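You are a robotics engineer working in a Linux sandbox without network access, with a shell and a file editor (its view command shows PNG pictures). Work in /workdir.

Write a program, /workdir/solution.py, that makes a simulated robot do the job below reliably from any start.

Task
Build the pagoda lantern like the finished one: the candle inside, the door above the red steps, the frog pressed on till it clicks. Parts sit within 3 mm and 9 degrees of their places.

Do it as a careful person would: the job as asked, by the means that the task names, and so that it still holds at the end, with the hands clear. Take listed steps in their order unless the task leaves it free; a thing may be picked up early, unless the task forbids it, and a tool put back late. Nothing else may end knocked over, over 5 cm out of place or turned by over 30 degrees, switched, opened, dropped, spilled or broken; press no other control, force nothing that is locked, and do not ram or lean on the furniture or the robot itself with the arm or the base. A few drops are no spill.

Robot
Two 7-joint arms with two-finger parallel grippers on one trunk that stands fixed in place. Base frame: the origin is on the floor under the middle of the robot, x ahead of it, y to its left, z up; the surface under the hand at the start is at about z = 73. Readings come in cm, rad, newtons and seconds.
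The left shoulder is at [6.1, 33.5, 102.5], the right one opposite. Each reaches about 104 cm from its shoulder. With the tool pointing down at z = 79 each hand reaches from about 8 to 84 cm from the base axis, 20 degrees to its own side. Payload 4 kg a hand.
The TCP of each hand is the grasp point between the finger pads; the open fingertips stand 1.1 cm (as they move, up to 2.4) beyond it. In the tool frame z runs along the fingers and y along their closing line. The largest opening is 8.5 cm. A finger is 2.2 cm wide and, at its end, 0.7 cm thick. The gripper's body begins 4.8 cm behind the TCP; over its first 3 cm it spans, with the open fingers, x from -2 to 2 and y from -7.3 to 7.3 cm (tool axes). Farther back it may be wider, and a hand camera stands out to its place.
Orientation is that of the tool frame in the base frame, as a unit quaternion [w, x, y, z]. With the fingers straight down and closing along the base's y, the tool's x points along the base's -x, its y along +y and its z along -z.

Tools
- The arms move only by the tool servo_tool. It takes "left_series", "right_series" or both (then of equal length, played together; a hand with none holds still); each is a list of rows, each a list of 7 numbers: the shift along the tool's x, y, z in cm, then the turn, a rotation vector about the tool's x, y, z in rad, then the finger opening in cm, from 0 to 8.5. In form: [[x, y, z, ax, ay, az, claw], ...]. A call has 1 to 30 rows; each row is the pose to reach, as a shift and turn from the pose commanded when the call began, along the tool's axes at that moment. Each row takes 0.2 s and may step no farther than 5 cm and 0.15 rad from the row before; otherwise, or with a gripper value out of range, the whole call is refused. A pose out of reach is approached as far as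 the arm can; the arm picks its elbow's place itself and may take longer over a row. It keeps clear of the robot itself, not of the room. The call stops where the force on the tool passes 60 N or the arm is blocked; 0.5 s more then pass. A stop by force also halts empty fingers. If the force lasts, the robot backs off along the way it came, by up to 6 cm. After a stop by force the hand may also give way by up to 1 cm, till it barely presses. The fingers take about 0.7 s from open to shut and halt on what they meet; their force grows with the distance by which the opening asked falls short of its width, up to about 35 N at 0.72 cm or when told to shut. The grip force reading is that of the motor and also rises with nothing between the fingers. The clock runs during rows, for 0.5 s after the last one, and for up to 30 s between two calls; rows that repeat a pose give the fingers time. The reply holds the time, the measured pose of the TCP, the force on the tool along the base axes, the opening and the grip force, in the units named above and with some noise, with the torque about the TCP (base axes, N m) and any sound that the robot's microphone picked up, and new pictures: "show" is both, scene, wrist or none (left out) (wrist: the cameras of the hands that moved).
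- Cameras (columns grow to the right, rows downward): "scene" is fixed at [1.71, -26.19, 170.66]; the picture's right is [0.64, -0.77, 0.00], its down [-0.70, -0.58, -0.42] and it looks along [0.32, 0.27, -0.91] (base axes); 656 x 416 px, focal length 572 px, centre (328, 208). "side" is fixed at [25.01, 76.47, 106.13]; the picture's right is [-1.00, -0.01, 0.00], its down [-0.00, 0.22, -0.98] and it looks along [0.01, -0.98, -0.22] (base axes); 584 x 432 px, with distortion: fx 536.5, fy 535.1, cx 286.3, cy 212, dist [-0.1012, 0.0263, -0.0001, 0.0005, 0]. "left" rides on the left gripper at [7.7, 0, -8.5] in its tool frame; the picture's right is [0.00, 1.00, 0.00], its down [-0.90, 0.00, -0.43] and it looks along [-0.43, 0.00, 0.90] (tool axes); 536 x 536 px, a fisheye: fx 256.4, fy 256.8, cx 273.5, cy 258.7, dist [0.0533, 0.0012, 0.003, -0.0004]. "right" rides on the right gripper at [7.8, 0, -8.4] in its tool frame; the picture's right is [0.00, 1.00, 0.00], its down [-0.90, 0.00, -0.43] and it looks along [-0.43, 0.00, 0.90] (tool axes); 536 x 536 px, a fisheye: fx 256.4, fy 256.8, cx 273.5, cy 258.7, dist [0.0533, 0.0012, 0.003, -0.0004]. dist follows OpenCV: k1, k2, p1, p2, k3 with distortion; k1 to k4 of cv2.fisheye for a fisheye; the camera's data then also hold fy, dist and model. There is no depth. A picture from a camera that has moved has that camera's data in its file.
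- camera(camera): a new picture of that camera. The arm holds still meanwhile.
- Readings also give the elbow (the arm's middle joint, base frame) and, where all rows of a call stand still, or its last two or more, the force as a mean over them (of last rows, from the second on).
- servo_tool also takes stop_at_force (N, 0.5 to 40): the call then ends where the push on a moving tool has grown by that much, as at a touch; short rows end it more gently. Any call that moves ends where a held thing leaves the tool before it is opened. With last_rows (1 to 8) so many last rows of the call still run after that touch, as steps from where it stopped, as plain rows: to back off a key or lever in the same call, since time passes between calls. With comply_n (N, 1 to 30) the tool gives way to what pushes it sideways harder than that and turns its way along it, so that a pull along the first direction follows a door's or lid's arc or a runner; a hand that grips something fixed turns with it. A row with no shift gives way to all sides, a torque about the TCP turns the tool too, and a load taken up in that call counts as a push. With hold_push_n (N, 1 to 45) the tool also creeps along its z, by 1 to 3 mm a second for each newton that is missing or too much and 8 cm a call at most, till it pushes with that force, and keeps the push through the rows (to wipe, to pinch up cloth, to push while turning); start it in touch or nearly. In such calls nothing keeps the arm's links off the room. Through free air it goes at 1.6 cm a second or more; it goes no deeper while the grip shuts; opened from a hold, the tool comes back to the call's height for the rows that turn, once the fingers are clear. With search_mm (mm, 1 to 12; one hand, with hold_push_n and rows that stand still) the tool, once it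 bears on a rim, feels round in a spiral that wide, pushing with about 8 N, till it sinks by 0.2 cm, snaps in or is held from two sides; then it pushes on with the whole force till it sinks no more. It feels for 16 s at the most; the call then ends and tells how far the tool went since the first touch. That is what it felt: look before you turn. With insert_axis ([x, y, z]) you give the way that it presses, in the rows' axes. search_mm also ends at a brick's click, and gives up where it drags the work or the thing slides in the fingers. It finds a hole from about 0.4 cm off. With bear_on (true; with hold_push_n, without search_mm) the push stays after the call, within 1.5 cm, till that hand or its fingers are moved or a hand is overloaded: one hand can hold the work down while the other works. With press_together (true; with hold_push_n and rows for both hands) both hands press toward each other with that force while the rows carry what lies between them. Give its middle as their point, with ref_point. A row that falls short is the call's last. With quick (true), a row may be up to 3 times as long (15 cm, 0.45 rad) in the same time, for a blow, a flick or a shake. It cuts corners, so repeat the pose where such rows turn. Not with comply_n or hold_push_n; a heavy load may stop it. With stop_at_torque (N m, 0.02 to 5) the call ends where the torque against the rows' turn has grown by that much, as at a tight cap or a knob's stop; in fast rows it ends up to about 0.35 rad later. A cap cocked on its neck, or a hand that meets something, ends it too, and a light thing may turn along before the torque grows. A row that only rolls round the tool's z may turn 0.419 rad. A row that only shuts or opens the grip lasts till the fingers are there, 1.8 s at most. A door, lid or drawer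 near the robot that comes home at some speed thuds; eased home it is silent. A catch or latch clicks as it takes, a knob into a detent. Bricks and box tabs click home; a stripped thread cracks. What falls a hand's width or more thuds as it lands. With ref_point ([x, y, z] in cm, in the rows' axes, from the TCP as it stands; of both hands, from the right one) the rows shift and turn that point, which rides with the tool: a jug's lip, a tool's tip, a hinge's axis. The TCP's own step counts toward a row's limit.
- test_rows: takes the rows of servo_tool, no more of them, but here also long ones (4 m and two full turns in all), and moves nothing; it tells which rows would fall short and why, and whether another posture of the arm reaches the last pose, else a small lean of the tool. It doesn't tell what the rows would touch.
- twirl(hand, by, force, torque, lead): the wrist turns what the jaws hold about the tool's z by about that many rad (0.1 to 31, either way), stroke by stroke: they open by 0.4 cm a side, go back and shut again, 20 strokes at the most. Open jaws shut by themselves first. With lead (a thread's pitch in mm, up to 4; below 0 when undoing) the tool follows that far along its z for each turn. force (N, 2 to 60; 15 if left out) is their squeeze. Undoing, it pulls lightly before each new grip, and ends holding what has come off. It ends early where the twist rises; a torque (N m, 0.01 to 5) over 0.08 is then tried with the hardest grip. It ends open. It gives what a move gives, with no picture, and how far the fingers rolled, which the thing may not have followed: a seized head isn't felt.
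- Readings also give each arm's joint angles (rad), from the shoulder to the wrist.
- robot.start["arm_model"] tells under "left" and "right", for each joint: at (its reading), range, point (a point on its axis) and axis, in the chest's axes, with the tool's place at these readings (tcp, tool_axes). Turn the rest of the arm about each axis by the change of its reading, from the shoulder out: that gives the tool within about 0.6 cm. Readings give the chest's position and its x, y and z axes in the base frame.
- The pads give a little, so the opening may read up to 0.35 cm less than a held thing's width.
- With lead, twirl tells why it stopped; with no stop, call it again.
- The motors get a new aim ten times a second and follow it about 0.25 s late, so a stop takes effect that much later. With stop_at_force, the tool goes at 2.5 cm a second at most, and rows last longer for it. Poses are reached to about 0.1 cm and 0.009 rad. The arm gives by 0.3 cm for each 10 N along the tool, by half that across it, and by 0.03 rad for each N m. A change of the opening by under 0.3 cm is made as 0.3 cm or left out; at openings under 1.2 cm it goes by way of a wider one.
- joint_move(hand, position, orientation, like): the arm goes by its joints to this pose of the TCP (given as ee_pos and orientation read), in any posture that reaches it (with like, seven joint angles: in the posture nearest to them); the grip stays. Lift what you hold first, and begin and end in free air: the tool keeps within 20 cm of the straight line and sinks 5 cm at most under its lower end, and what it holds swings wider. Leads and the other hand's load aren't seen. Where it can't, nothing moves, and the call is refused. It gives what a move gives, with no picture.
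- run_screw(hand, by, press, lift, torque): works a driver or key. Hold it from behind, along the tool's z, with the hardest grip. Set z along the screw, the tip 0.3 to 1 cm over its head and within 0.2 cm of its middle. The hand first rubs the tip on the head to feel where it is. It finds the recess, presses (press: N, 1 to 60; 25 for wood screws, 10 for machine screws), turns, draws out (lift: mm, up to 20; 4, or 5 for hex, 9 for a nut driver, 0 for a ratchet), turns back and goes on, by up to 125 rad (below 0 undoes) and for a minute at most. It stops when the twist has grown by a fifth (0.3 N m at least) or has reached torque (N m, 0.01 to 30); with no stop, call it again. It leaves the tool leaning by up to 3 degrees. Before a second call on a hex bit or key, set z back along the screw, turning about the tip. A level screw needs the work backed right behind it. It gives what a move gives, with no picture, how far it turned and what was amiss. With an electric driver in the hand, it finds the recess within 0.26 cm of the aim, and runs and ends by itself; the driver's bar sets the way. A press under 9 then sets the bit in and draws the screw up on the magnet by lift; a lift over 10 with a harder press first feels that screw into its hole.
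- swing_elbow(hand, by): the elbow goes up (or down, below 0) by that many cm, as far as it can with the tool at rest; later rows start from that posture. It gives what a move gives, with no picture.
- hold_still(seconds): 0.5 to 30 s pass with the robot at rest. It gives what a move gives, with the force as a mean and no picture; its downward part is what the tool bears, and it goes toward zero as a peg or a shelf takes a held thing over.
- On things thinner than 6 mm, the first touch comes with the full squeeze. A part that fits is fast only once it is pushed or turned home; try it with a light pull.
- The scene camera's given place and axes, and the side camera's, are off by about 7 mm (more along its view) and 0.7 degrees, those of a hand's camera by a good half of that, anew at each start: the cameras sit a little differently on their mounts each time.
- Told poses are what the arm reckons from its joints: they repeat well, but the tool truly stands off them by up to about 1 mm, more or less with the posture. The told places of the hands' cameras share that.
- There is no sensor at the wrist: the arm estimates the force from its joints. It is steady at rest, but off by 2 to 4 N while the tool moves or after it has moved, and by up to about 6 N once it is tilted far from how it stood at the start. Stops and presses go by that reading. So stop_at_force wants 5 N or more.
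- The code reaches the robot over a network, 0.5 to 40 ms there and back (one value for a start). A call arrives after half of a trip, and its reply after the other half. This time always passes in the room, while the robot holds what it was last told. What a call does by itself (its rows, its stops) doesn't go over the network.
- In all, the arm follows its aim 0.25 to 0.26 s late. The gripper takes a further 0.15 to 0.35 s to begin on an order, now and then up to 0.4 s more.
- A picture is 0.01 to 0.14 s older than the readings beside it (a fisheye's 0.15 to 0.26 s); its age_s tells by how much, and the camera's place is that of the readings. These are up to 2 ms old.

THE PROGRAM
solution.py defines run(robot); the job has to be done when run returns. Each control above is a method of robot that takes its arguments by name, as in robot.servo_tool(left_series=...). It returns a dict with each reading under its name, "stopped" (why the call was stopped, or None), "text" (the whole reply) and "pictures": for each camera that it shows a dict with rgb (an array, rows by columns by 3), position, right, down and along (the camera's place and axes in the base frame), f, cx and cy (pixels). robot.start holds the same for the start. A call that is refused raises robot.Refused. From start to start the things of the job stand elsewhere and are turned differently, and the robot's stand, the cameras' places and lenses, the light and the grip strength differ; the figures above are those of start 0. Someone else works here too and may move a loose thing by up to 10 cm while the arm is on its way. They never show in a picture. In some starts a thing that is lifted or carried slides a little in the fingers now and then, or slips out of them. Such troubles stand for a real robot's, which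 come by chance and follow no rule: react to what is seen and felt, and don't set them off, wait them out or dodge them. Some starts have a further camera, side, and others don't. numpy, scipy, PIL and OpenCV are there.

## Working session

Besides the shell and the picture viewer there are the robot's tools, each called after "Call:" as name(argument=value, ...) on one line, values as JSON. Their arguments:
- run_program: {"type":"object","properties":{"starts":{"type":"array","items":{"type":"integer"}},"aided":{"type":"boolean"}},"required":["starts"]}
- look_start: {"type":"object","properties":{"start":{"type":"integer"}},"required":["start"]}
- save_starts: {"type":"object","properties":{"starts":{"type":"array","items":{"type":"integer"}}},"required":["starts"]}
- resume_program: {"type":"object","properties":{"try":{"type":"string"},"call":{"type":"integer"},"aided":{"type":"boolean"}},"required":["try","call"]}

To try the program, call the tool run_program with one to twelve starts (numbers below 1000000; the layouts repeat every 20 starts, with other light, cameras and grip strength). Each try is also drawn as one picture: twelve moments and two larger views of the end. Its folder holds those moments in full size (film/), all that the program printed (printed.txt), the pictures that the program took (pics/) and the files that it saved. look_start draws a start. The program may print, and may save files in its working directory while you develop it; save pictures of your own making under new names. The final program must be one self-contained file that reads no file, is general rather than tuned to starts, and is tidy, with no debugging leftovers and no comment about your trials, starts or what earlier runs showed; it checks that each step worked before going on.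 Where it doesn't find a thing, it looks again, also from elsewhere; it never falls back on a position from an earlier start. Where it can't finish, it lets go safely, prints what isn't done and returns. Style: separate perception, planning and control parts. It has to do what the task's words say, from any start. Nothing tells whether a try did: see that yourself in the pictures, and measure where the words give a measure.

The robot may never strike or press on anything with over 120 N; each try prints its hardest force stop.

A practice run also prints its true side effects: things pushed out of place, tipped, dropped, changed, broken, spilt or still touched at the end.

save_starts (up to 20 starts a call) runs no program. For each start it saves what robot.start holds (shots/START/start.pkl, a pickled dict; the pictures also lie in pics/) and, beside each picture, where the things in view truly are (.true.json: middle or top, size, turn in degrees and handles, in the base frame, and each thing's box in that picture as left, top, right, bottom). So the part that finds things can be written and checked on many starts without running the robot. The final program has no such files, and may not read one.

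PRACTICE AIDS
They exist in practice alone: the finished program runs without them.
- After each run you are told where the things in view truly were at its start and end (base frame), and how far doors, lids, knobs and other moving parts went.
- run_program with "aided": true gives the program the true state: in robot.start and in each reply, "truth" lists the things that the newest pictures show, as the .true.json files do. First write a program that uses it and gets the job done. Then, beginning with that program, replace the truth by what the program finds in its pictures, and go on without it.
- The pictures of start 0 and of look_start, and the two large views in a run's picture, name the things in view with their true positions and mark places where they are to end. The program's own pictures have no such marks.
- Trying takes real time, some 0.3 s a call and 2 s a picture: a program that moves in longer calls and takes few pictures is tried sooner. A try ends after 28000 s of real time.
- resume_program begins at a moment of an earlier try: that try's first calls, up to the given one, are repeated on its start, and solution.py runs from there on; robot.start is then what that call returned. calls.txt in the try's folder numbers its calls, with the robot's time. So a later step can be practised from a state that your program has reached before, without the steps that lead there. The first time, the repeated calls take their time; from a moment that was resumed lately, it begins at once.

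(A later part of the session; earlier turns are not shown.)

View /workdir/pics/scenes0.png

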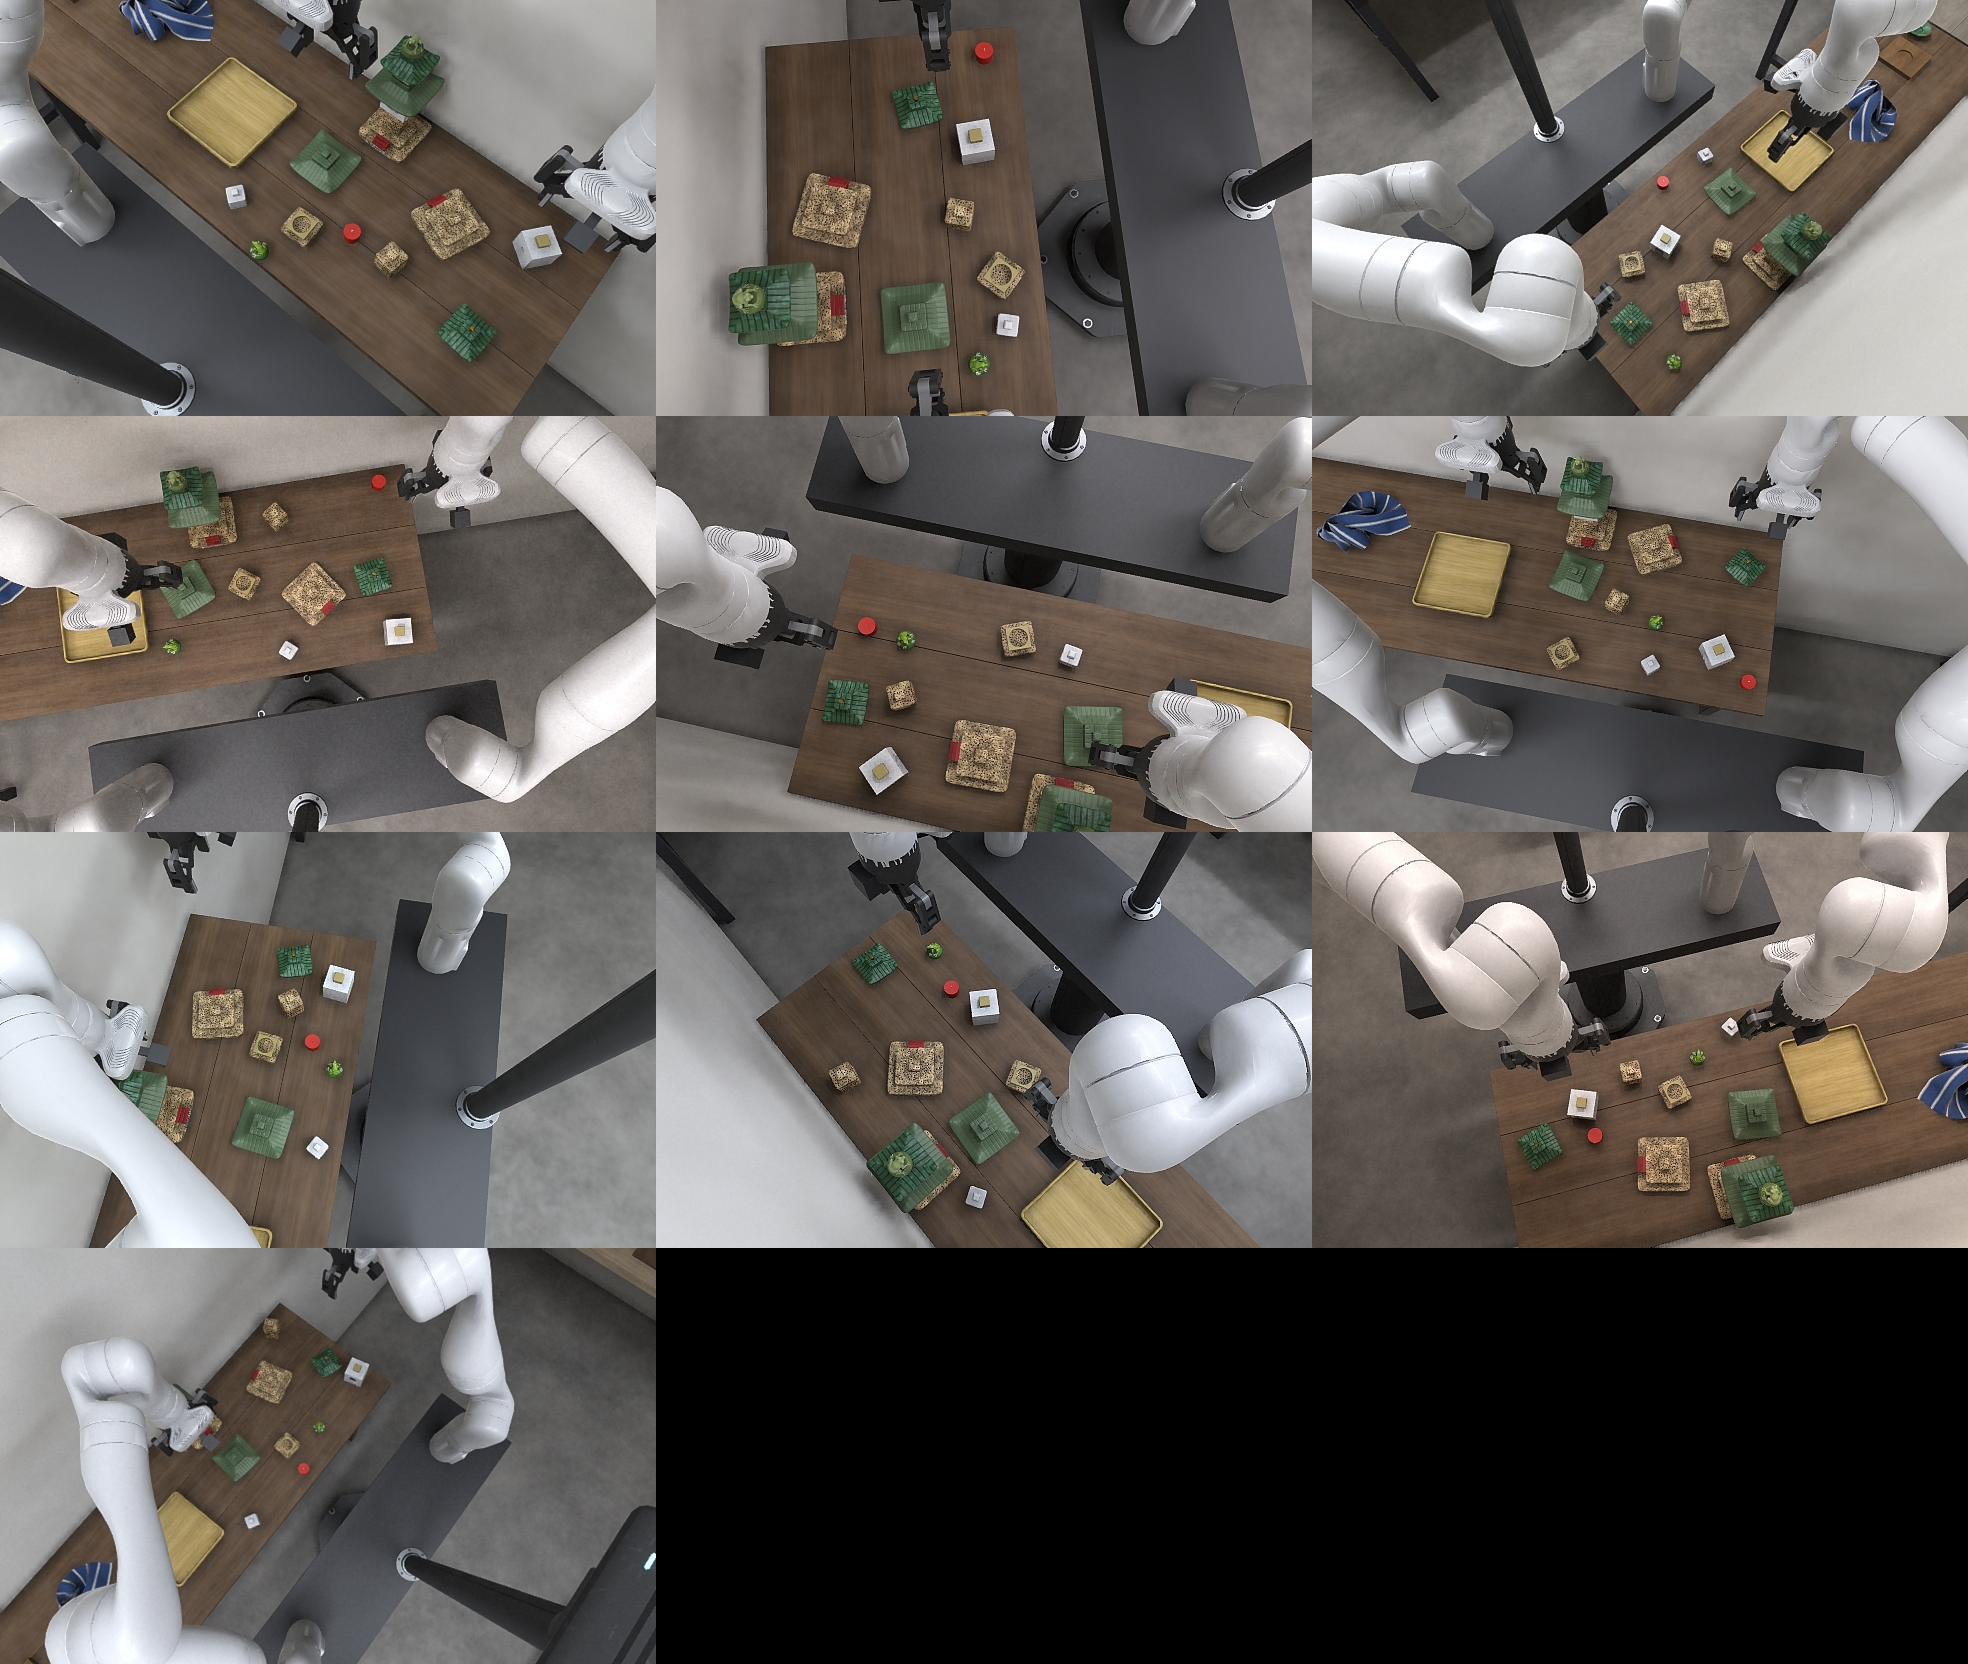

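View /workdir/pics/scenes1.png

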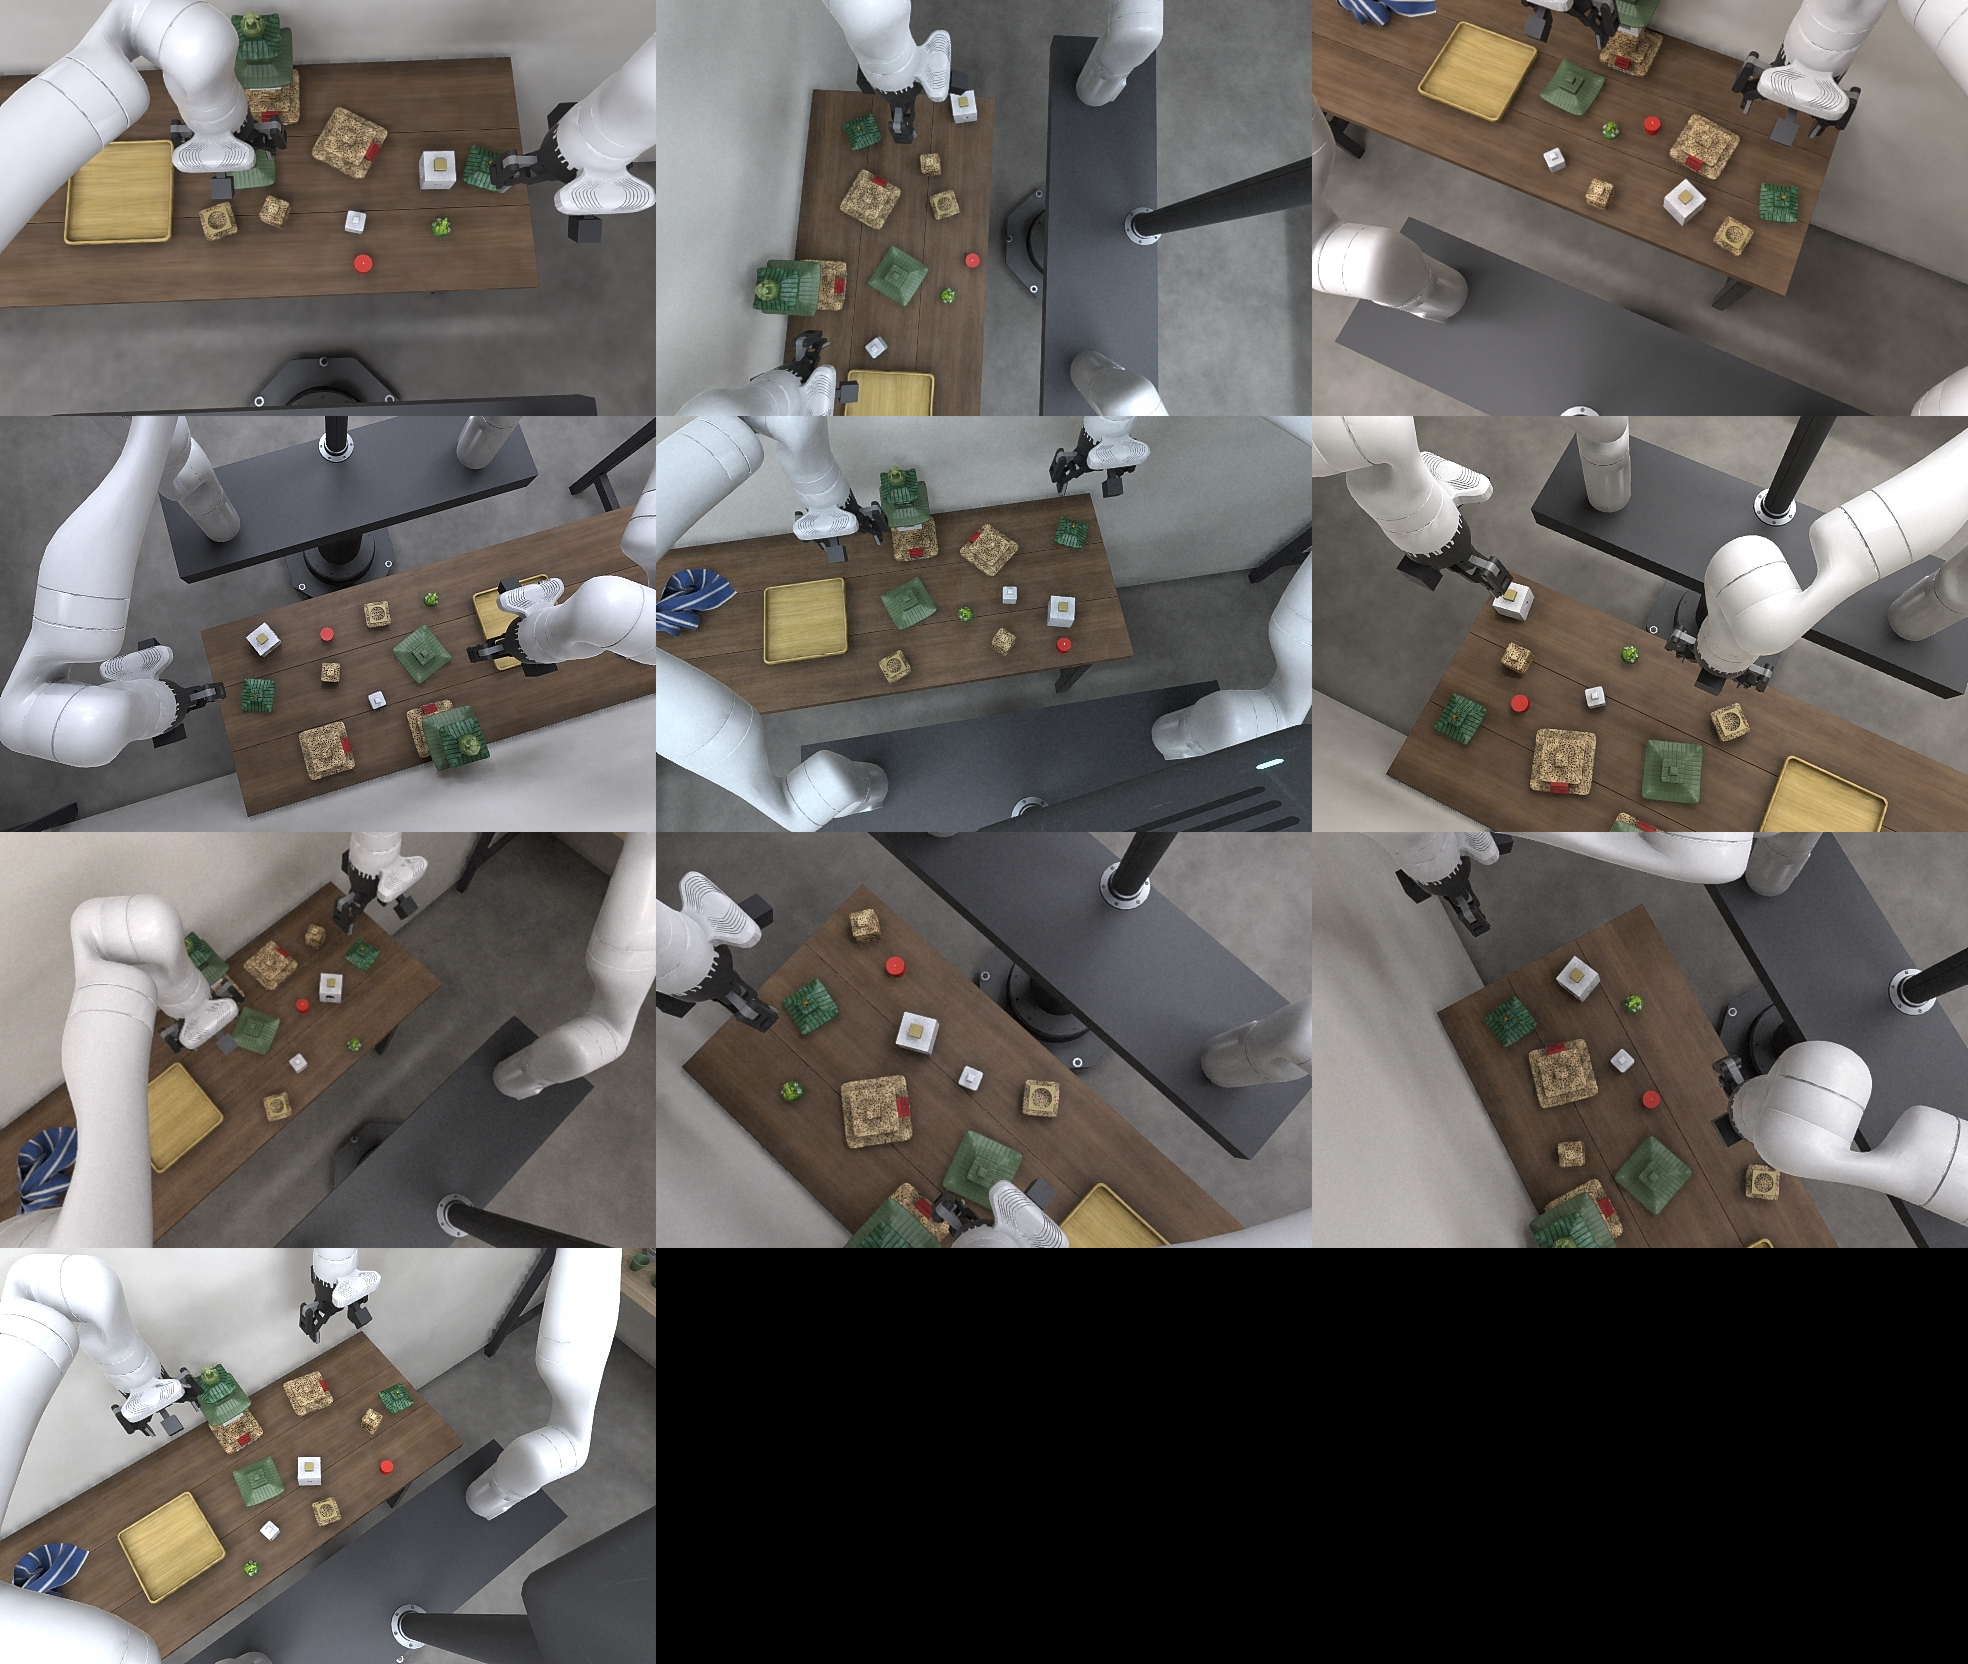

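```bash
cd /workdir; cat > lst.py <<'E'
import json,glob,pickle,os
import numpy as np
names=['lantern plinth','lantern column','lantern floor','red candle','lantern chamber','large lantern roof','upper lantern storey','small lantern roof','frog finial','finished pagoda lantern']
print([n[-8:] for n in names])
for s in range(20):
    th={}
    for f in glob.glob(f'shots/{s}/pics/*.true.json'):
        for t in json.load(open(f))['things']: th[t['name']]=t
    print('%2d'%s,' | '.join('%4.0f %4.0f %4.0f'%(*th[n]['centre'][:2],th[n]['yaw']) if n in th else '      ?       ' for n in names), set(t['tilt'] for t in th.values()), set(t['foot_top_z'][0] for t in th.values()), set(th)-set(names))
E
python3 lst.py
python3 -c "
from PIL import Image
W=Image.new('RGB',(584*3,432*3))
for i in range(9):
    im=Image.open(f'shots/{i}/pics/000_side.png'); W.paste(im,((i%3)*584,(i//3)*432))
W.save(f'pics/sides.png')
im=Image.open('shots/0/pics/000_side.png').crop((0,120,340,380)).resize((1700,1300),Image.LANCZOS); im.save('pics/side0z.png')
"
```

```text
['n plinth', 'n column', 'rn floor', 'd candle', ' chamber', 'ern roof', 'n storey', 'ern roof', 'g finial', ' lantern']
 0   48  -18  159 |   35  -14 -100 |   30    2 -177 |   35   -6 -150 |   54  -33  142 |   43    8  -89 |   26   15  145 |   34  -32  -95 |   22    5 -178 |   58    2  -90 {0} {73.0} {'bamboo tray'}
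 1   64   -4  -18 |   43   -1 -105 |   37   10 -132 |   36  -29  -27 |   39  -13    5 |   51   15  -89 |   37   18 -103 |   48  -21  -80 |   42   23  -95 |   68   12  -90 {0} {73.0} {'bamboo tray'}
 2   58   -4  -35 |   52    9  -62 |   40   -9  149 |   29   12   99 |   41    0   15 |   43   24  -95 |   31   26  -16 |   50  -19  -89 |   63  -18  -85 |   63   17  -90 {0} {73.0} {'bamboo tray'}
 3   42   -9  -55 |   61   -3  124 |   47    6 -126 |   66  -28  115 |   31  -26   85 |   48   20  -68 |   30   -1   49 |   44  -23  -82 |   36   25 -177 |   63   12  -90 {0} {73.0} {'bamboo tray'}
 4   56   -3    2 |   49  -19  118 |   35   -1   21 |   38  -28   96 |   62  -19 -132 |   49   16  -79 |   36    9   -9 |   52  -29  -84 |   39  -21  136 |   63   12  -90 {0} {73.0} {'bamboo tray'}
 5   55    6   28 |   39   12 -108 |   25   22 -140 |   26  -20  118 |   32  -12 -148 |   44   23 -101 |   26    2 -139 |   54  -16 -124 |   36    2   35 |   58   22  -90 {0} {73.0} {'bamboo tray'}
 6   52  -11   14 |   36  -16  -53 |   40   -5   83 |   30   -8 -162 |   27  -22   -7 |   37   11  -97 |   25   14 -119 |   38  -26  -72 |   24   -3    7 |   58   12  -90 {0} {73.0} {'bamboo tray'}
 7   56   -4  -41 |   68  -12   78 |   41   12  117 |   40  -12  -51 |   38   -4  -35 |   54   14  -96 |   63   23   30 |   48  -28  -93 |   37  -22   61 |   68   12  -90 {0} {73.0} {'bamboo tray'}
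 8   64    3  -14 |   44    1  177 |   50    9  -78 |   55  -10   74 |   48  -10   69 |   59   25  -99 |   40   26   32 |   54  -22  -73 |   44   17 -105 |   73   17  -90 {0} {73.0} {'bamboo tray'}
 9   60  -17  104 |   70  -30  119 |   43   -5  -94 |   34   -2 -156 |   40  -35 -166 |   52    7  -97 |   36   18  152 |   50  -32 -109 |   39  -15 -140 |   68    7  -90 {0} {73.0} {'bamboo tray'}
10   63   -8  -30 |   50    6 -114 |   48   16 -163 |   40   -9  -31 |   56  -23  178 |   60   12  -86 |   48   -8 -104 |   57  -32 -110 |   46  -23   65 |   73    7  -90 {0} {73.0} {'bamboo tray'}
11   58   -3  -26 |   44  -12   99 |   40   -3   21 |   33   10  -50 |   37  -26  -79 |   50   14 -119 |   54   30 -138 |   61  -19  -66 |   39   18 -106 |   68   17  -90 {0} {73.0} {'bamboo tray'}
12   52   -1  -98 |   34   14  -89 |   36  -12  170 |   52   11  -92 |   39   -1  155 |   54   29  -95 |   38   26  140 |   46  -18  -73 |   48   18  -90 |   68   22  -90 {0} {73.0} {'bamboo tray'}
13   66  -23  180 |   49  -18   70 |   39   -3   82 |   40  -16   -7 |   37  -30 -157 |   51    4  -69 |   58   -9  -85 |   49  -35 -111 |   39   11 -130 |   68    2  -90 {0} {73.0} {'bamboo tray'}
14   57   -1  132 |   32   -0  137 |   30   25  -68 |   29  -14  118 |   37  -15   76 |   46   20  -69 |   44   -4  170 |   58  -22 -116 |   41    7  168 |   63   17  -90 {0} {73.0} {'bamboo tray'}
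15   59  -16  110 |   46  -33 -180 |   40    8  136 |   53  -28   31 |   36  -39  -82 |   52    2  -71 |   46  -16  128 |   60  -37  -91 |   36  -14 -127 |   68    2  -90 {0} {73.0} {'bamboo tray'}
16   70   -9    5 |   68  -23   25 |   39   14 -116 |   55   -7  147 |   53  -16 -137 |   58    6  -62 |   44    3  -94 |   56  -30  -76 |   38  -10 -144 |   73    7  -90 {0} {73.0} {'bamboo tray'}
17   52   -5 -129 |   31  -28  145 |   32   14 -143 |   32  -20    1 |   38   -8   28 |   48   15  -72 |   38    3   20 |   47  -26 -104 |   60  -18  -42 |   63   12  -90 {0} {73.0} {'bamboo tray'}
18   59  -18  -14 |   64   -4 -114 |   36   16  -34 |   47   -6  -28 |   48  -32  113 |   53    6  -70 |   48  -15  108 |   63  -31  -81 |   41  -23  114 |   68    7  -90 {0} {73.0} set()
19   56  -15  -11 |   38  -23  -71 |   26    0  -16 |   26  -18  166 |   36   -2  -34 |   42   10 -100 |   29   14  103 |   41  -33  -98 |   25   22  -28 |   58    7  -90 {0} {73.0} {'bamboo tray'}
```

View /workdir/pics/side0z.png

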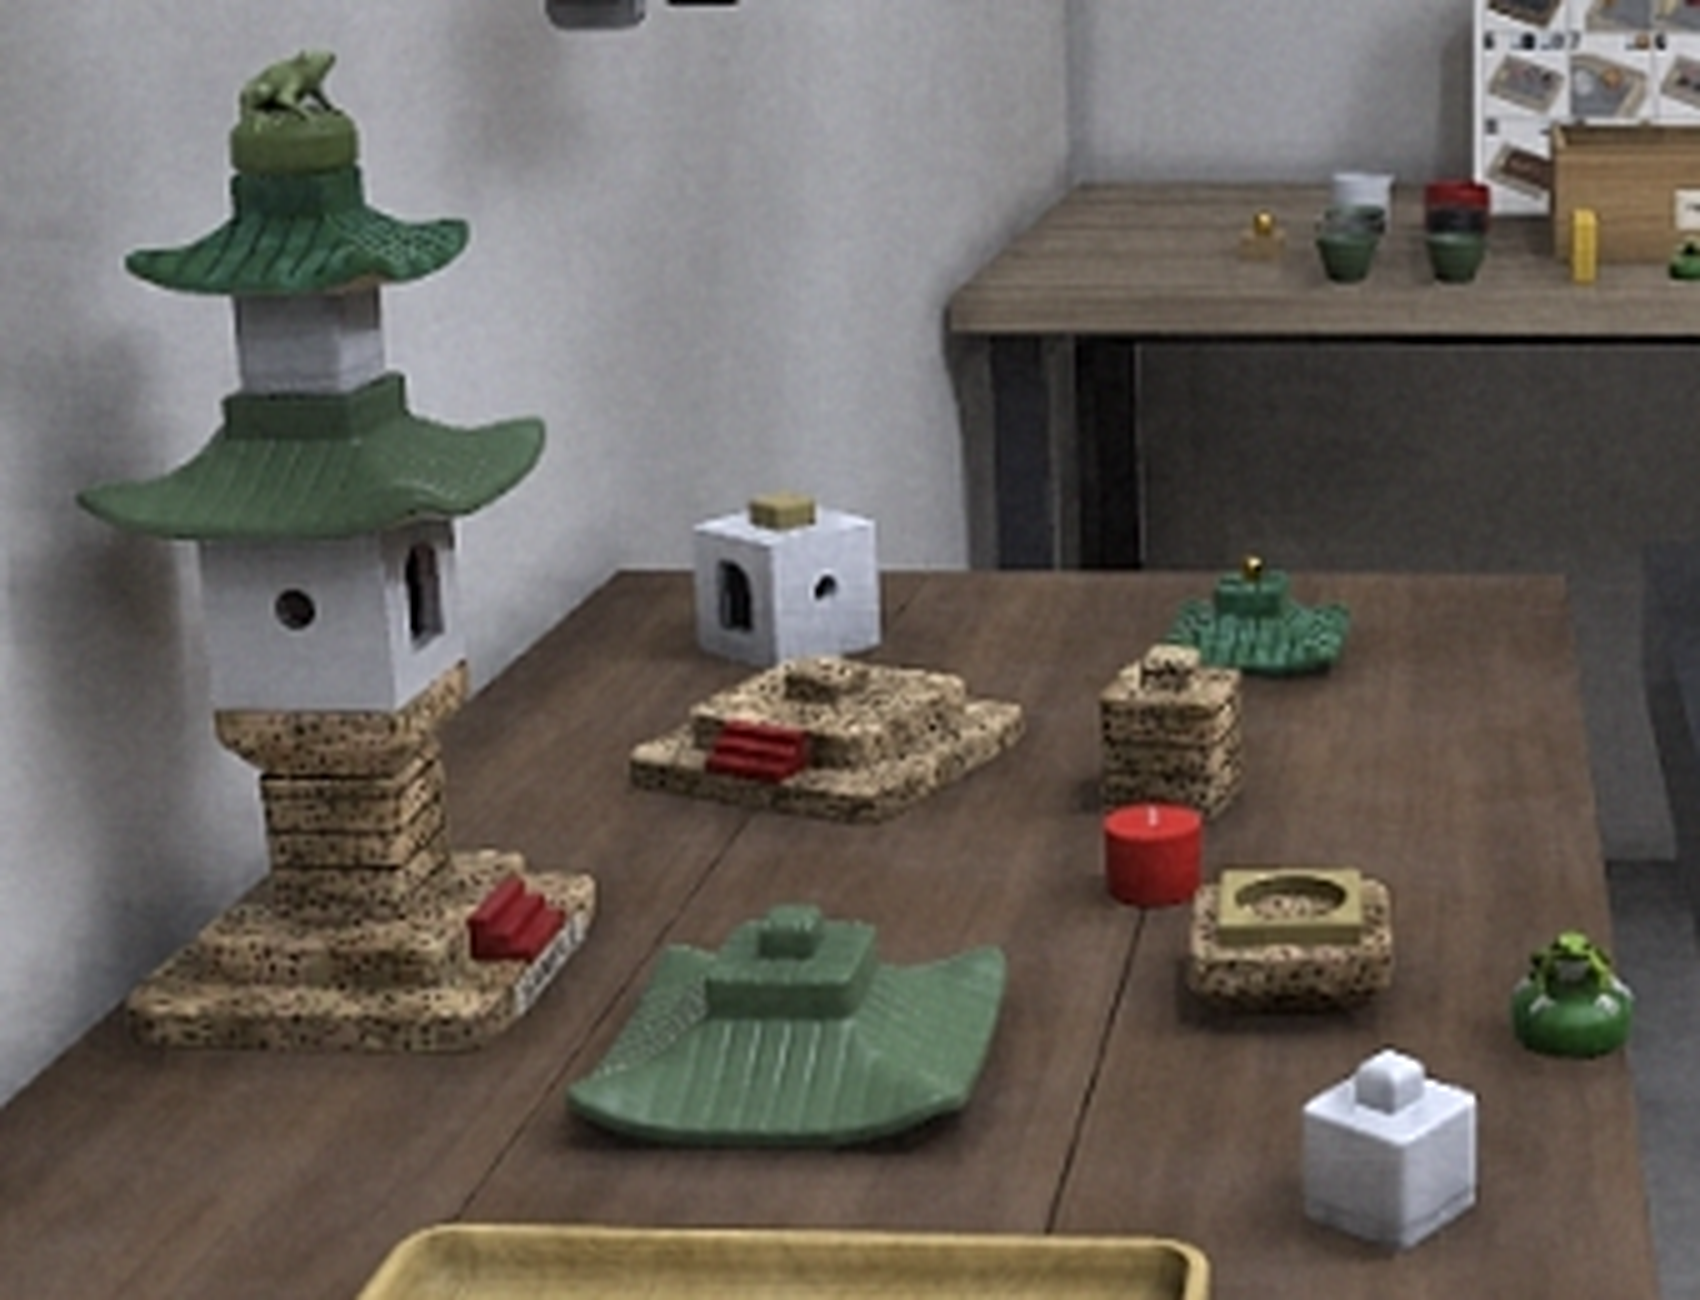

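```bash
cd /workdir; mkdir -p dev; cat > dev/base.py <<'E'
import numpy as np, pickle, time
from scipy.spatial.transform import Rotation as Rot
DOWN=np.diag([-1.,1,-1])
def rz(a): return Rot.from_rotvec([0,0,a]).as_matrix()
def down(yaw,pitch=0.): return rz(yaw)@DOWN@Rot.from_rotvec([0,pitch,0]).as_matrix()
class Dev:
    def __init__(s,robot):
        s.r=robot; s.last=robot.start; s.open={'left':8.5,'right':8.5}; s.shots=[]
    def pose(s,h):
        q=s.last[h+'_orientation']; return np.array(s.last[h+'_ee_pos'],float),Rot.from_quat([*q[1:],q[0]]).as_matrix()
    def yaw(s,h):
        R=s.pose(h)[1]; return np.arctan2(-R[0,1],R[1,1])
    def move(s,h,p,R=None,grip=None,step=4.,show=None,**kw):
        if grip is not None: s.open[h]=grip
        while True:
            p0,R0=s.pose(h)
            d=R0.T@(np.array(p)-p0); rv=Rot.from_matrix(R0.T@(R if R is not None else R0)).as_rotvec()
            n=int(max(1,np.ceil(np.linalg.norm(d)/step),np.ceil(np.linalg.norm(rv)/.14)))
            rows=[[*map(float,d*k/n),*map(float,rv*k/n),s.open[h]] for k in range(1,min(n,28)+1)]
            rows+=[rows[-1]]*2
            s.last=s.r.servo_tool(**{h+'_series':rows},**kw)
            if s.last['stopped']: print('STOPPED',s.last['stopped'])
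            if n<=28 or s.last['stopped']: break
        e=s.pose(h)[0]-p
        if np.linalg.norm(e)>.2: print('short',h,p,e)
        return s.last
    def shot(s,h,tag=''):
        r=s.r.camera(camera=h)
        pic=r['pictures'][h]
        s.shots.append(dict(hand=h,tag=tag,pic=pic,pose=s.pose(h),truth=r.get('truth'),q=s.last[h+'_joint angles'],w=s.last[h+'_grip_width']))
        return r
    def save(s,name='shots.pkl'):
        pickle.dump(s.shots,open(name,'wb'))
E
cat > solution.py <<'E'
import sys; sys.path.insert(0,'/workdir/dev')
from base import *
def run(robot):
    d=Dev(robot)
    print(robot.start.keys())
    T={t['name']:t for t in robot.start['truth']}
    print(T['lantern plinth'])
    rad=np.radians
    r=d.move('left',[45,8.6,112],down(0)); print(r['text']); print({k:v for k,v in r.items() if k not in('text','pictures','truth')})
    r=d.shot('left','high'); print(r['text'], r.keys())
    for rows in ([[0,0,0,0,0,1.5,8.5]],[[0,0,0,0,0,-1.5,8.5]],[[0,0,0,0,0,3,8.5],[0,0,0,0,0,6,8.5]],[[-40,-40,0,0,0,0,8.5]]):
        try:
            r=robot.test_rows(left_series=rows); print(rows,{k:v for k,v in r.items() if k not in('pictures','truth')})
        except Exception as e: print('EXC',repr(e))
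    d.move('left',[35,40,112],down(0))
    d.move('right',[40,-20,100],down(0))
    def orbit(h,name,yaws,z):
        c=np.array(T[name]['centre'])
        for y in yaws:
            y=rad(y); f=np.array([np.cos(y),np.sin(y),0])
            d.move(h,[c[0],c[1],z],down(y)); d.shot(h,name)
            print(name,np.degrees(y),d.last[h+'_joint angles'],d.last[h+'_elbow'],d.last[h+'_ft_force'])
    orbit('right','small lantern roof',[-5,-50,-95],82)
    d.move('right',[40,-30,88])
    orbit('right','lantern chamber',[-128,-83,-38,7],84)
    orbit('right','lantern plinth',[-21,-66,-111],84)
    orbit('right','lantern column',[-100,-55,-10],83)
    orbit('right','red candle',[0,-60],81.5)
    orbit('right','lantern floor',[-87,-42,3],81)
    d.move('right',[30,0,95]); d.move('right',[35,-40,105],down(0))
    d.move('left',[35,20,112]);d.move('left',[35,15,90])
    orbit('left','large lantern roof',[1,-20,30],83)
    orbit('left','upper lantern storey',[10,-35,-80],81)
    orbit('left','frog finial',[-88,-133,-178,-133,-88,-43,2],80.5)
    d.move('left',[30,15,100])
    d.save()
E
```

```text
(no output)
```

Call:
run_program(starts=[0], aided=true)

```text
start 0: the program ran to its end; ended at 83 s after 76 calls; force stops 0; side effects: none; picture: runs/002_start0/film.png
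truly, at the start (base frame, cm): lantern plinth middle [48.3, -18.0, 74.8], turned 159.0 degrees; lantern column middle [35.0, -14.2, 75.7], turned -100.0 degrees; lantern floor middle [29.8, 2.1, 74.5], turned -177.0 degrees; red candle middle [34.8, -5.6, 74.2], turned -150.0 degrees; lantern chamber middle [53.5, -32.6, 76.2], turned 142.0 degrees; large lantern roof middle [43.2, 7.8, 75.3], turned -89.0 degrees; upper lantern storey middle [26.5, 15.4, 75.0], turned 145.0 degrees; small lantern roof middle [33.6, -31.9, 75.1], turned -95.0 degrees; frog finial middle [21.6, 5.2, 74.6], turned -178.0 degrees; finished pagoda lantern middle [57.7, 2.0, 86.9], turned -90.0 degrees; bamboo tray middle [40.0, 29.5, 73.9], turned -90.0 degrees
truly, at the end (base frame, cm): lantern plinth middle [48.3, -18.0, 74.8], turned 159.0 degrees; lantern column middle [35.0, -14.2, 75.7], turned -100.0 degrees; lantern floor middle [29.8, 2.1, 74.5], turned -177.0 degrees; red candle middle [34.8, -5.6, 74.2], turned -150.0 degrees; lantern chamber middle [53.5, -32.6, 76.2], turned 142.0 degrees; large lantern roof middle [43.2, 7.8, 75.3], turned -89.0 degrees; upper lantern storey middle [26.5, 15.4, 75.0], turned 145.0 degrees; small lantern roof middle [33.6, -31.9, 75.1], turned -95.0 degrees; frog finial middle [21.6, 5.2, 74.6], turned -178.0 degrees; bamboo tray middle [40.0, 29.5, 73.9], turned -90.0 degrees; finished pagoda lantern middle [57.7, 2.0, 86.9], turned -90.0 degrees
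6, 0.675, -0.6, 1.778, 0.492, 0.845, 0.426] [31.9, -35.1, 135.61] [-0.8, 0.3, 0.0]
lantern column -100.0 [0.089, 0.538, -0.66, 2.126, 0.548, 0.653, 0.265] [27.2, -31.81, 138.77] [-0.9, 0.6, 1.1]
lantern column -55.0 [-0.038, 0.613, -0.864, 2.122, 0.724, 0.728, 0.874] [29.79, -34.7, 137.21] [-1.3, 0.9, 0.1]
lantern column -10.0 [-0.159, 0.733, -1.079, 2.112, 0.887, 0.859, 1.504] [33.2, -38.2, 134.1] [-0.9, 1.3, 1.0]
red candle 0.0 [0.103, 0.833, -1.031, 1.97, 0.937, 0.913, 1.501] [36.7, -30.71, 131.21] [-1.9, -0.3, 0.9]
red candle -59.99999999999999 [0.223, 0.71, -0.792, 1.965, 0.721, 0.777, 0.649] [32.59, -27.7, 134.7] [-0.8, 1.4, 0.7]
lantern floor -87.0 [0.545, 0.703, -0.639, 1.892, 0.602, 0.745, 0.098] [29.42, -19.58, 134.79] [-1.2, -0.3, 0.7]
lantern floor -42.0 [0.431, 0.778, -0.829, 1.892, 0.777, 0.826, 0.731] [32.8, -21.48, 132.81] [-1.8, -0.4, 0.8]
lantern floor 3.0000000000000004 [0.354, 0.876, -1.014, 1.878, 0.93, 0.958, 1.377] [36.29, -22.69, 129.91] [-0.9, 0.4, -0.4]
short right [35, -40, 105] [ 0.18 -0.01 -0.1 ]
large lantern roof 1.0 [0.023, 0.829, -0.939, 1.777, 0.806, 0.972, 1.824] [36.7, 33.1, 131.3] [-0.6, 0.5, -1.0]
large lantern roof -20.0 [-0.016, 0.869, -1.021, 1.782, 0.871, 1.018, 2.136] [37.81, 34.29, 130.12] [-0.5, 0.1, -1.6]
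large lantern roof 29.999999999999996 [0.087, 0.768, -0.808, 1.778, 0.695, 0.908, 1.408] [34.9, 31.21, 133.1] [0.2, -0.2, -0.7]
upper lantern storey 10.0 [0.038, 0.571, -0.888, 2.372, 0.876, 0.565, 1.335] [28.3, 32.9, 138.22] [0.5, 0.3, -1.1]
upper lantern storey -35.0 [-0.054, 0.677, -1.073, 2.368, 1.033, 0.698, 1.937] [31.81, 35.28, 135.6] [0.6, -0.5, -1.0]
upper lantern storey -80.0 [-0.127, 0.798, -1.244, 2.37, 1.131, 0.846, 2.594] [35.31, 37.71, 132.31] [0.2, 0.3, -0.4]
frog finial -88.0 [0.278, 0.86, -1.194, 2.222, 1.108, 0.909, 2.48] [36.6, 25.2, 130.42] [0.4, 0.4, -1.0]
frog finial -133.0 [0.218, 1.223, -1.566, 2.218, 1.288, 1.363, 3.061] [44.7, 25.59, 117.4] [-0.4, -1.2, -1.7]
frog finial -178.0 [0.372, 1.726, -2.053, 2.227, 1.393, 2.049, 3.065] [45.3, 19.29, 96.49] [1.2, -0.2, -1.1]
frog finial -133.0 [0.312, 1.623, -1.941, 2.227, 1.382, 1.892, 2.899] [46.39, 21.4, 100.79] [1.2, 1.3, -1.0]
frog finial -88.0 [0.257, 1.447, -1.773, 2.225, 1.354, 1.658, 2.176] [46.6, 23.71, 108.29] [1.0, 0.6, 0.2]
frog finial -43.0 [0.234, 1.37, -1.7, 2.224, 1.333, 1.55, 1.421] [46.3, 24.7, 111.51] [0.7, 0.1, -1.1]
frog finial 2.0 [0.216, 1.299, -1.635, 2.222, 1.314, 1.45, 0.675] [45.71, 25.49, 114.39] [-0.2, 0.3, 0.3]
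```

```bash
cd /workdir; ls runs/002_start0 runs/002_start0/pics | head -30; head -c 6000 runs/002_start0/printed.txt; head -8 runs/002_start0/calls.txt
cat > dev/mont.py <<'E'
import numpy as np, cv2
def montage(ims,cols,name,labels=None):
    h=max(i.shape[0] for i in ims); w=max(i.shape[1] for i in ims)
    rows=-(-len(ims)//cols); W=np.zeros((rows*h,cols*w,3),np.uint8)
    for k,i in enumerate(ims):
        i=np.ascontiguousarray(i if i.ndim==3 else np.dstack([i]*3)).copy()
        if labels: cv2.putText(i,str(labels[k]),(3,14),0,.5,(255,255,0),1)
        W[k//cols*h:k//cols*h+i.shape[0],k%cols*w:k%cols*w+i.shape[1]]=i
    cv2.imwrite(name,W[...,::-1])
E
python3 -c "
import sys; sys.path.insert(0,'dev')
from mont import *; import pickle
S=pickle.load(open('runs/002_start0/shots.pkl','rb'))
print([(i,s['tag']) for i,s in enumerate(S)])
montage([cv2.resize(S[i]['pic']['rgb'][120:420,124:424],None,fx=2,fy=2,interpolation=cv2.INTER_CUBIC) for i in (1,2,5,8,11,16)],3,'pics/m.png')
montage([cv2.resize(S[i]['pic']['rgb'][120:420,124:424],None,fx=2,fy=2,interpolation=cv2.INTER_CUBIC) for i in (14,19,22,25,27,31)],3,'pics/m2.png')
"
```

```text
runs/002_start0:
calls.txt
film
film.png
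pics
printed.txt
shots.pkl
solution.py

runs/002_start0/pics:
000_left.json
000_left.png
000_right.json
000_right.png
000_scene.json
000_scene.png
000_side.json
000_side.png
002_left.json
002_left.png
011_right.json
011_right.png
014_right.json
014_right.png
016_right.json
016_right.png
020_right.json
020_right.png
022_right.json
022_right.png
dict_keys(['stopped', 'text', 't', 'left_ee_pos', 'left_orientation', 'left_ft_force', 'left_torque', 'left_grip_width', 'left_grip_force', 'left_joint angles', 'left_elbow', 'right_ee_pos', 'right_orientation', 'right_ft_force', 'right_torque', 'right_grip_width', 'right_grip_force', 'right_joint angles', 'right_elbow', 'chest position', 'chest axes', 'truth', 'pictures', 'arm_model'])
{'name': 'lantern plinth', 'centre': [48.3, -18.0, 74.8], 'size': [11.0, 11.1, 3.7], 'yaw': 159.0, 'tilt': 0, 'foot_top_z': [73.0, 76.7]}
t: 1.6
left_ee_pos: [44.99, 8.58, 112.03]
left_orientation: [0.0, 0.0, 1.0, 0.0]
left_ft_force: [-0.9, 0.3, -0.9]
left_mean force: [-0.94, 0.23, -0.34]
left_torque: [0.14, 0.0, -0.16]
left_grip_width: 8.53
left_grip_force: 0.0
left_joint angles: [0.262, 0.394, -0.485, 1.171, 0.182, 1.616, 2.435]
left_elbow: [21.49, 29.5, 141.39]
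right_ee_pos: [43.43, -32.68, 106.64]
right_orientation: [0.0, 0.0, 1.0, 0.0]
right_ft_force: [0.1, -0.2, 0.1]
right_mean force: [0.17, -0.11, 0.12]
right_torque: [0.05, 0.05, -0.01]
right_grip_width: 8.53
right_grip_force: 0.0
right_joint angles: [-0.929, 0.625, -1.613, 1.59, 0.625, 1.58, 2.456]
right_elbow: [19.48, -53.01, 136.98]
left joints allow a turn about the tool's z of: [0.698, -5.934]
chest position: [-0.0, 0.01, 102.47]
chest axes: [[1.0, 0.0, 0.0], [0.0, 1.0, 0.0], [0.0, 0.0, 1.0]]
{'stopped': None, 't': 1.6, 'left_ee_pos': [44.99, 8.58, 112.03], 'left_orientation': [0.0, 0.0, 1.0, 0.0], 'left_ft_force': [-0.9, 0.3, -0.9], 'left_mean force': [-0.94, 0.23, -0.34], 'left_torque': [0.14, 0.0, -0.16], 'left_grip_width': 8.53, 'left_grip_force': 0.0, 'left_joint angles': [0.262, 0.394, -0.485, 1.171, 0.182, 1.616, 2.435], 'left_elbow': [21.49, 29.5, 141.39], 'right_ee_pos': [43.43, -32.68, 106.64], 'right_orientation': [0.0, 0.0, 1.0, 0.0], 'right_ft_force': [0.1, -0.2, 0.1], 'right_mean force': [0.17, -0.11, 0.12], 'right_torque': [0.05, 0.05, -0.01], 'right_grip_width': 8.53, 'right_grip_force': 0.0, 'right_joint angles': [-0.929, 0.625, -1.613, 1.59, 0.625, 1.58, 2.456], 'right_elbow': [19.48, -53.01, 136.98], "left joints allow a turn about the tool's z of": [0.698, -5.934], 'chest position': [-0.0, 0.01, 102.47], 'chest axes': [[1.0, 0.0, 0.0], [0.0, 1.0, 0.0], [0.0, 0.0, 1.0]]}
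taken dict_keys(['stopped', 'text', 'taken', 'truth', 'pictures'])
[[0, 0, 0, 0, 0, 1.5, 8.5]] {'stopped': None, 'text': 'left hand would fall short: row 1 (row 1: joint 6, 7 at its end (1 is at the shoulder); short by 0.1 cm and 0.227 rad; another posture of the arm reaches the last pose)', 'left hand would fall short': 'row 1 (row 1: joint 6, 7 at its end (1 is at the shoulder); short by 0.1 cm and 0.227 rad; another posture of the arm reaches the last pose)'}
[[0, 0, 0, 0, 0, -1.5, 8.5]] {'stopped': None, 'text': 'every row is in reach', 'every row is in reach': ''}
[[0, 0, 0, 0, 0, 3, 8.5], [0, 0, 0, 0, 0, 6, 8.5]] {'stopped': None, 'text': 'left hand would fall short: row 1, 2 (row 1: joint 6, 7 at its end (1 is at the shoulder); short by 0.1 cm and 1.728 rad; another posture of the arm reaches the last pose)', 'left hand would fall short': 'row 1, 2 (row 1: joint 6, 7 at its end (1 is at the shoulder); short by 0.1 cm and 1.728 rad; another posture of the arm reaches the last pose)'}
[[-40, -40, 0, 0, 0, 0, 8.5]] {'stopped': None, 'text': 'left hand would fall short: row 1 (row 1: joint 6 at its end (1 is at the shoulder); short by 41.3 cm and 0.0 rad; no clear posture reaches the last pose from here)', 'left hand would fall short': 'row 1 (row 1: joint 6 at its end (1 is at the shoulder); short by 41.3 cm and 0.0 rad; no clear posture reaches the last pose from here)'}
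small lantern roof -5.0 [-0.792, 0.716, -1.19, 2.339, 1.023, 0.791, 1.916] [24.41, -53.01, 134.59] [-1.2, -0.2, 1.4]
small lantern roof -50.0 [-0.689, 0.597, -1.0, 2.337, 0.885, 0.66, 1.274] [23.41, -48.42, 137.6] [-2.0, 0.3, 0.1]
small lantern roof -95.0 [-0.552, 0.496, -0.773, 2.346, 0.709, 0.538, 0.688] [22.31, -43.92, 139.69] [-0.7, 0.2, 0.2]
lantern chamber -128.0 [-0.391, 0.731, -0.639, 1.684, 0.531, 0.904, 0.449] [31.5, -44.21, 134.0] [-1.8, -0.4, 1.0]
lantern chamber -83.0 [-0.497, 0.806, -0.843, 1.677, 0.7, 0.99, 1.093] [32.1, -48.01, 131.9] [-1.7, 1.4, 1.1]
lantern chamber -38.0 [-0.572, 0.887, -1.012, 1.679, 0.843, 1.073, 1.77] [32.7, -51.2, 129.51] [-1.2, -0.4, 0.1]
lantern chamber 7.0 [-0.623, 0.983, -1.173, 1.67, 0.974, 1.189, 2.457] [33.59, -54.01, 126.31] [-1.2, 1.1, 0.9]
lantern plinth -21.0 [-0.265, 0.831, -0.997, 1.777, 0.822, 1.007, 1.712] [35.4, -41.89, 131.18] [-1.1, 0.2, 0.2]
lantern plinth -66.0 [-0.175, 0.745, -0.815, 1.777, 0.672, 0.918, 1.058] [33.7, -38.59, 133.7] [-1.9, -0.1, 1.4]
lantern plinth -111.0 [-0.056, 0.675, -0.6, 1.778, 0.492, 0.845, 0.426] [31.9, -35.1, 135.61] [-0.8, 0.3, 0.0]
lantern column -100.0 [0.089, 0.538, -0.66, 2.126, 0.548, 0.653, 0.265] [27.2, -31.81, 138.77] [-0.9, 0.6, 1.1]
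lantern column -55.0 [-0.038, 0.613, -0.864, 2.122, 0.724, 0.728, 0.874] [29.79, -34.7, 137.21] [-1.3, 0.9, 0.1]
lantern column -10.0 [-0.159, 0.733, -1.079, 2.112, 0.887, 0.859, 1.504] [33.2, -38.2, 134.1] [-0.9, 1.3, 1.0]
red candle 0.0 [0.103, 0.833, -1.031, 1.97, 0.937, 0.913, 1.501] [36.7, -30.71, 131.21] [-1.9, -0.3, 0.9]
red candle -59.99999999999999 [0.223, 0.71, -0.792, 1.965, 0.721, 0.777, 0.649] [32.59, -27.7, 134.7] [-0.8, 1.4, 0.7]
lantern floor -87.0 [0.545, 0.703, -0.639, 1.892, 0.602, 0.745, 0.098] [29.42, -19.58, 134.79] [-1.2, -0.3, 0.7]
lantern floor -42.0 [0.431, 0.778, -0.829, 1.892, 0.777, 0.826, 0.731] [32.8, -21.48, 132.81] [-1.8, -0.4, 0.8]
lantern floor 3.0000000000000004 [0.354, 0.876, -1.014, 1.878, 0.93, 0.958, 1.377] [36.29, -22.69, 129.91] [-0.9, 0.4, -0.4]
short right [35, -40, 105] [ 0.18 -0.01 -0.1 ]
large lantern roof 1.0 [0.023, 0.829, -0.939, 1.777, 0.806, 0.972, 1.824] [36.7, 33.1, 131.3] [-0.6, 0.5, -1.0]
large lantern roof -20.0 [-0.016, 0.869, -1.021, 1.782, 0.871, 1.018, 2.136] [37.81, 34.29, 130.12] [-0.5, 0.1, -1.6]
lar1 1.6 s servo_tool
2 1.6 s camera
3 1.6 s test_rows
4 1.6 s test_rows
5 1.6 s test_rows
6 1.7 s test_rows
7 6.1 s servo_tool
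8 7.8 s servo_tool
[(0, 'high'), (1, 'small lantern roof'), (2, 'small lantern roof'), (3, 'small lantern roof'), (4, 'lantern chamber'), (5, 'lantern chamber'), (6, 'lantern chamber'), (7, 'lantern chamber'), (8, 'lantern plinth'), (9, 'lantern plinth'), (10, 'lantern plinth'), (11, 'lantern column'), (12, 'lantern column'), (13, 'lantern column'), (14, 'red candle'), (15, 'red candle'), (16, 'lantern floor'), (17, 'lantern floor'), (18, 'lantern floor'), (19, 'large lantern roof'), (20, 'large lantern roof'), (21, 'large lantern roof'), (22, 'upper lantern storey'), (23, 'upper lantern storey'), (24, 'upper lantern storey'), (25, 'frog finial'), (26, 'frog finial'), (27, 'frog finial'), (28, 'frog finial'), (29, 'frog finial'), (30, 'frog finial'), (31, 'frog finial')]
```

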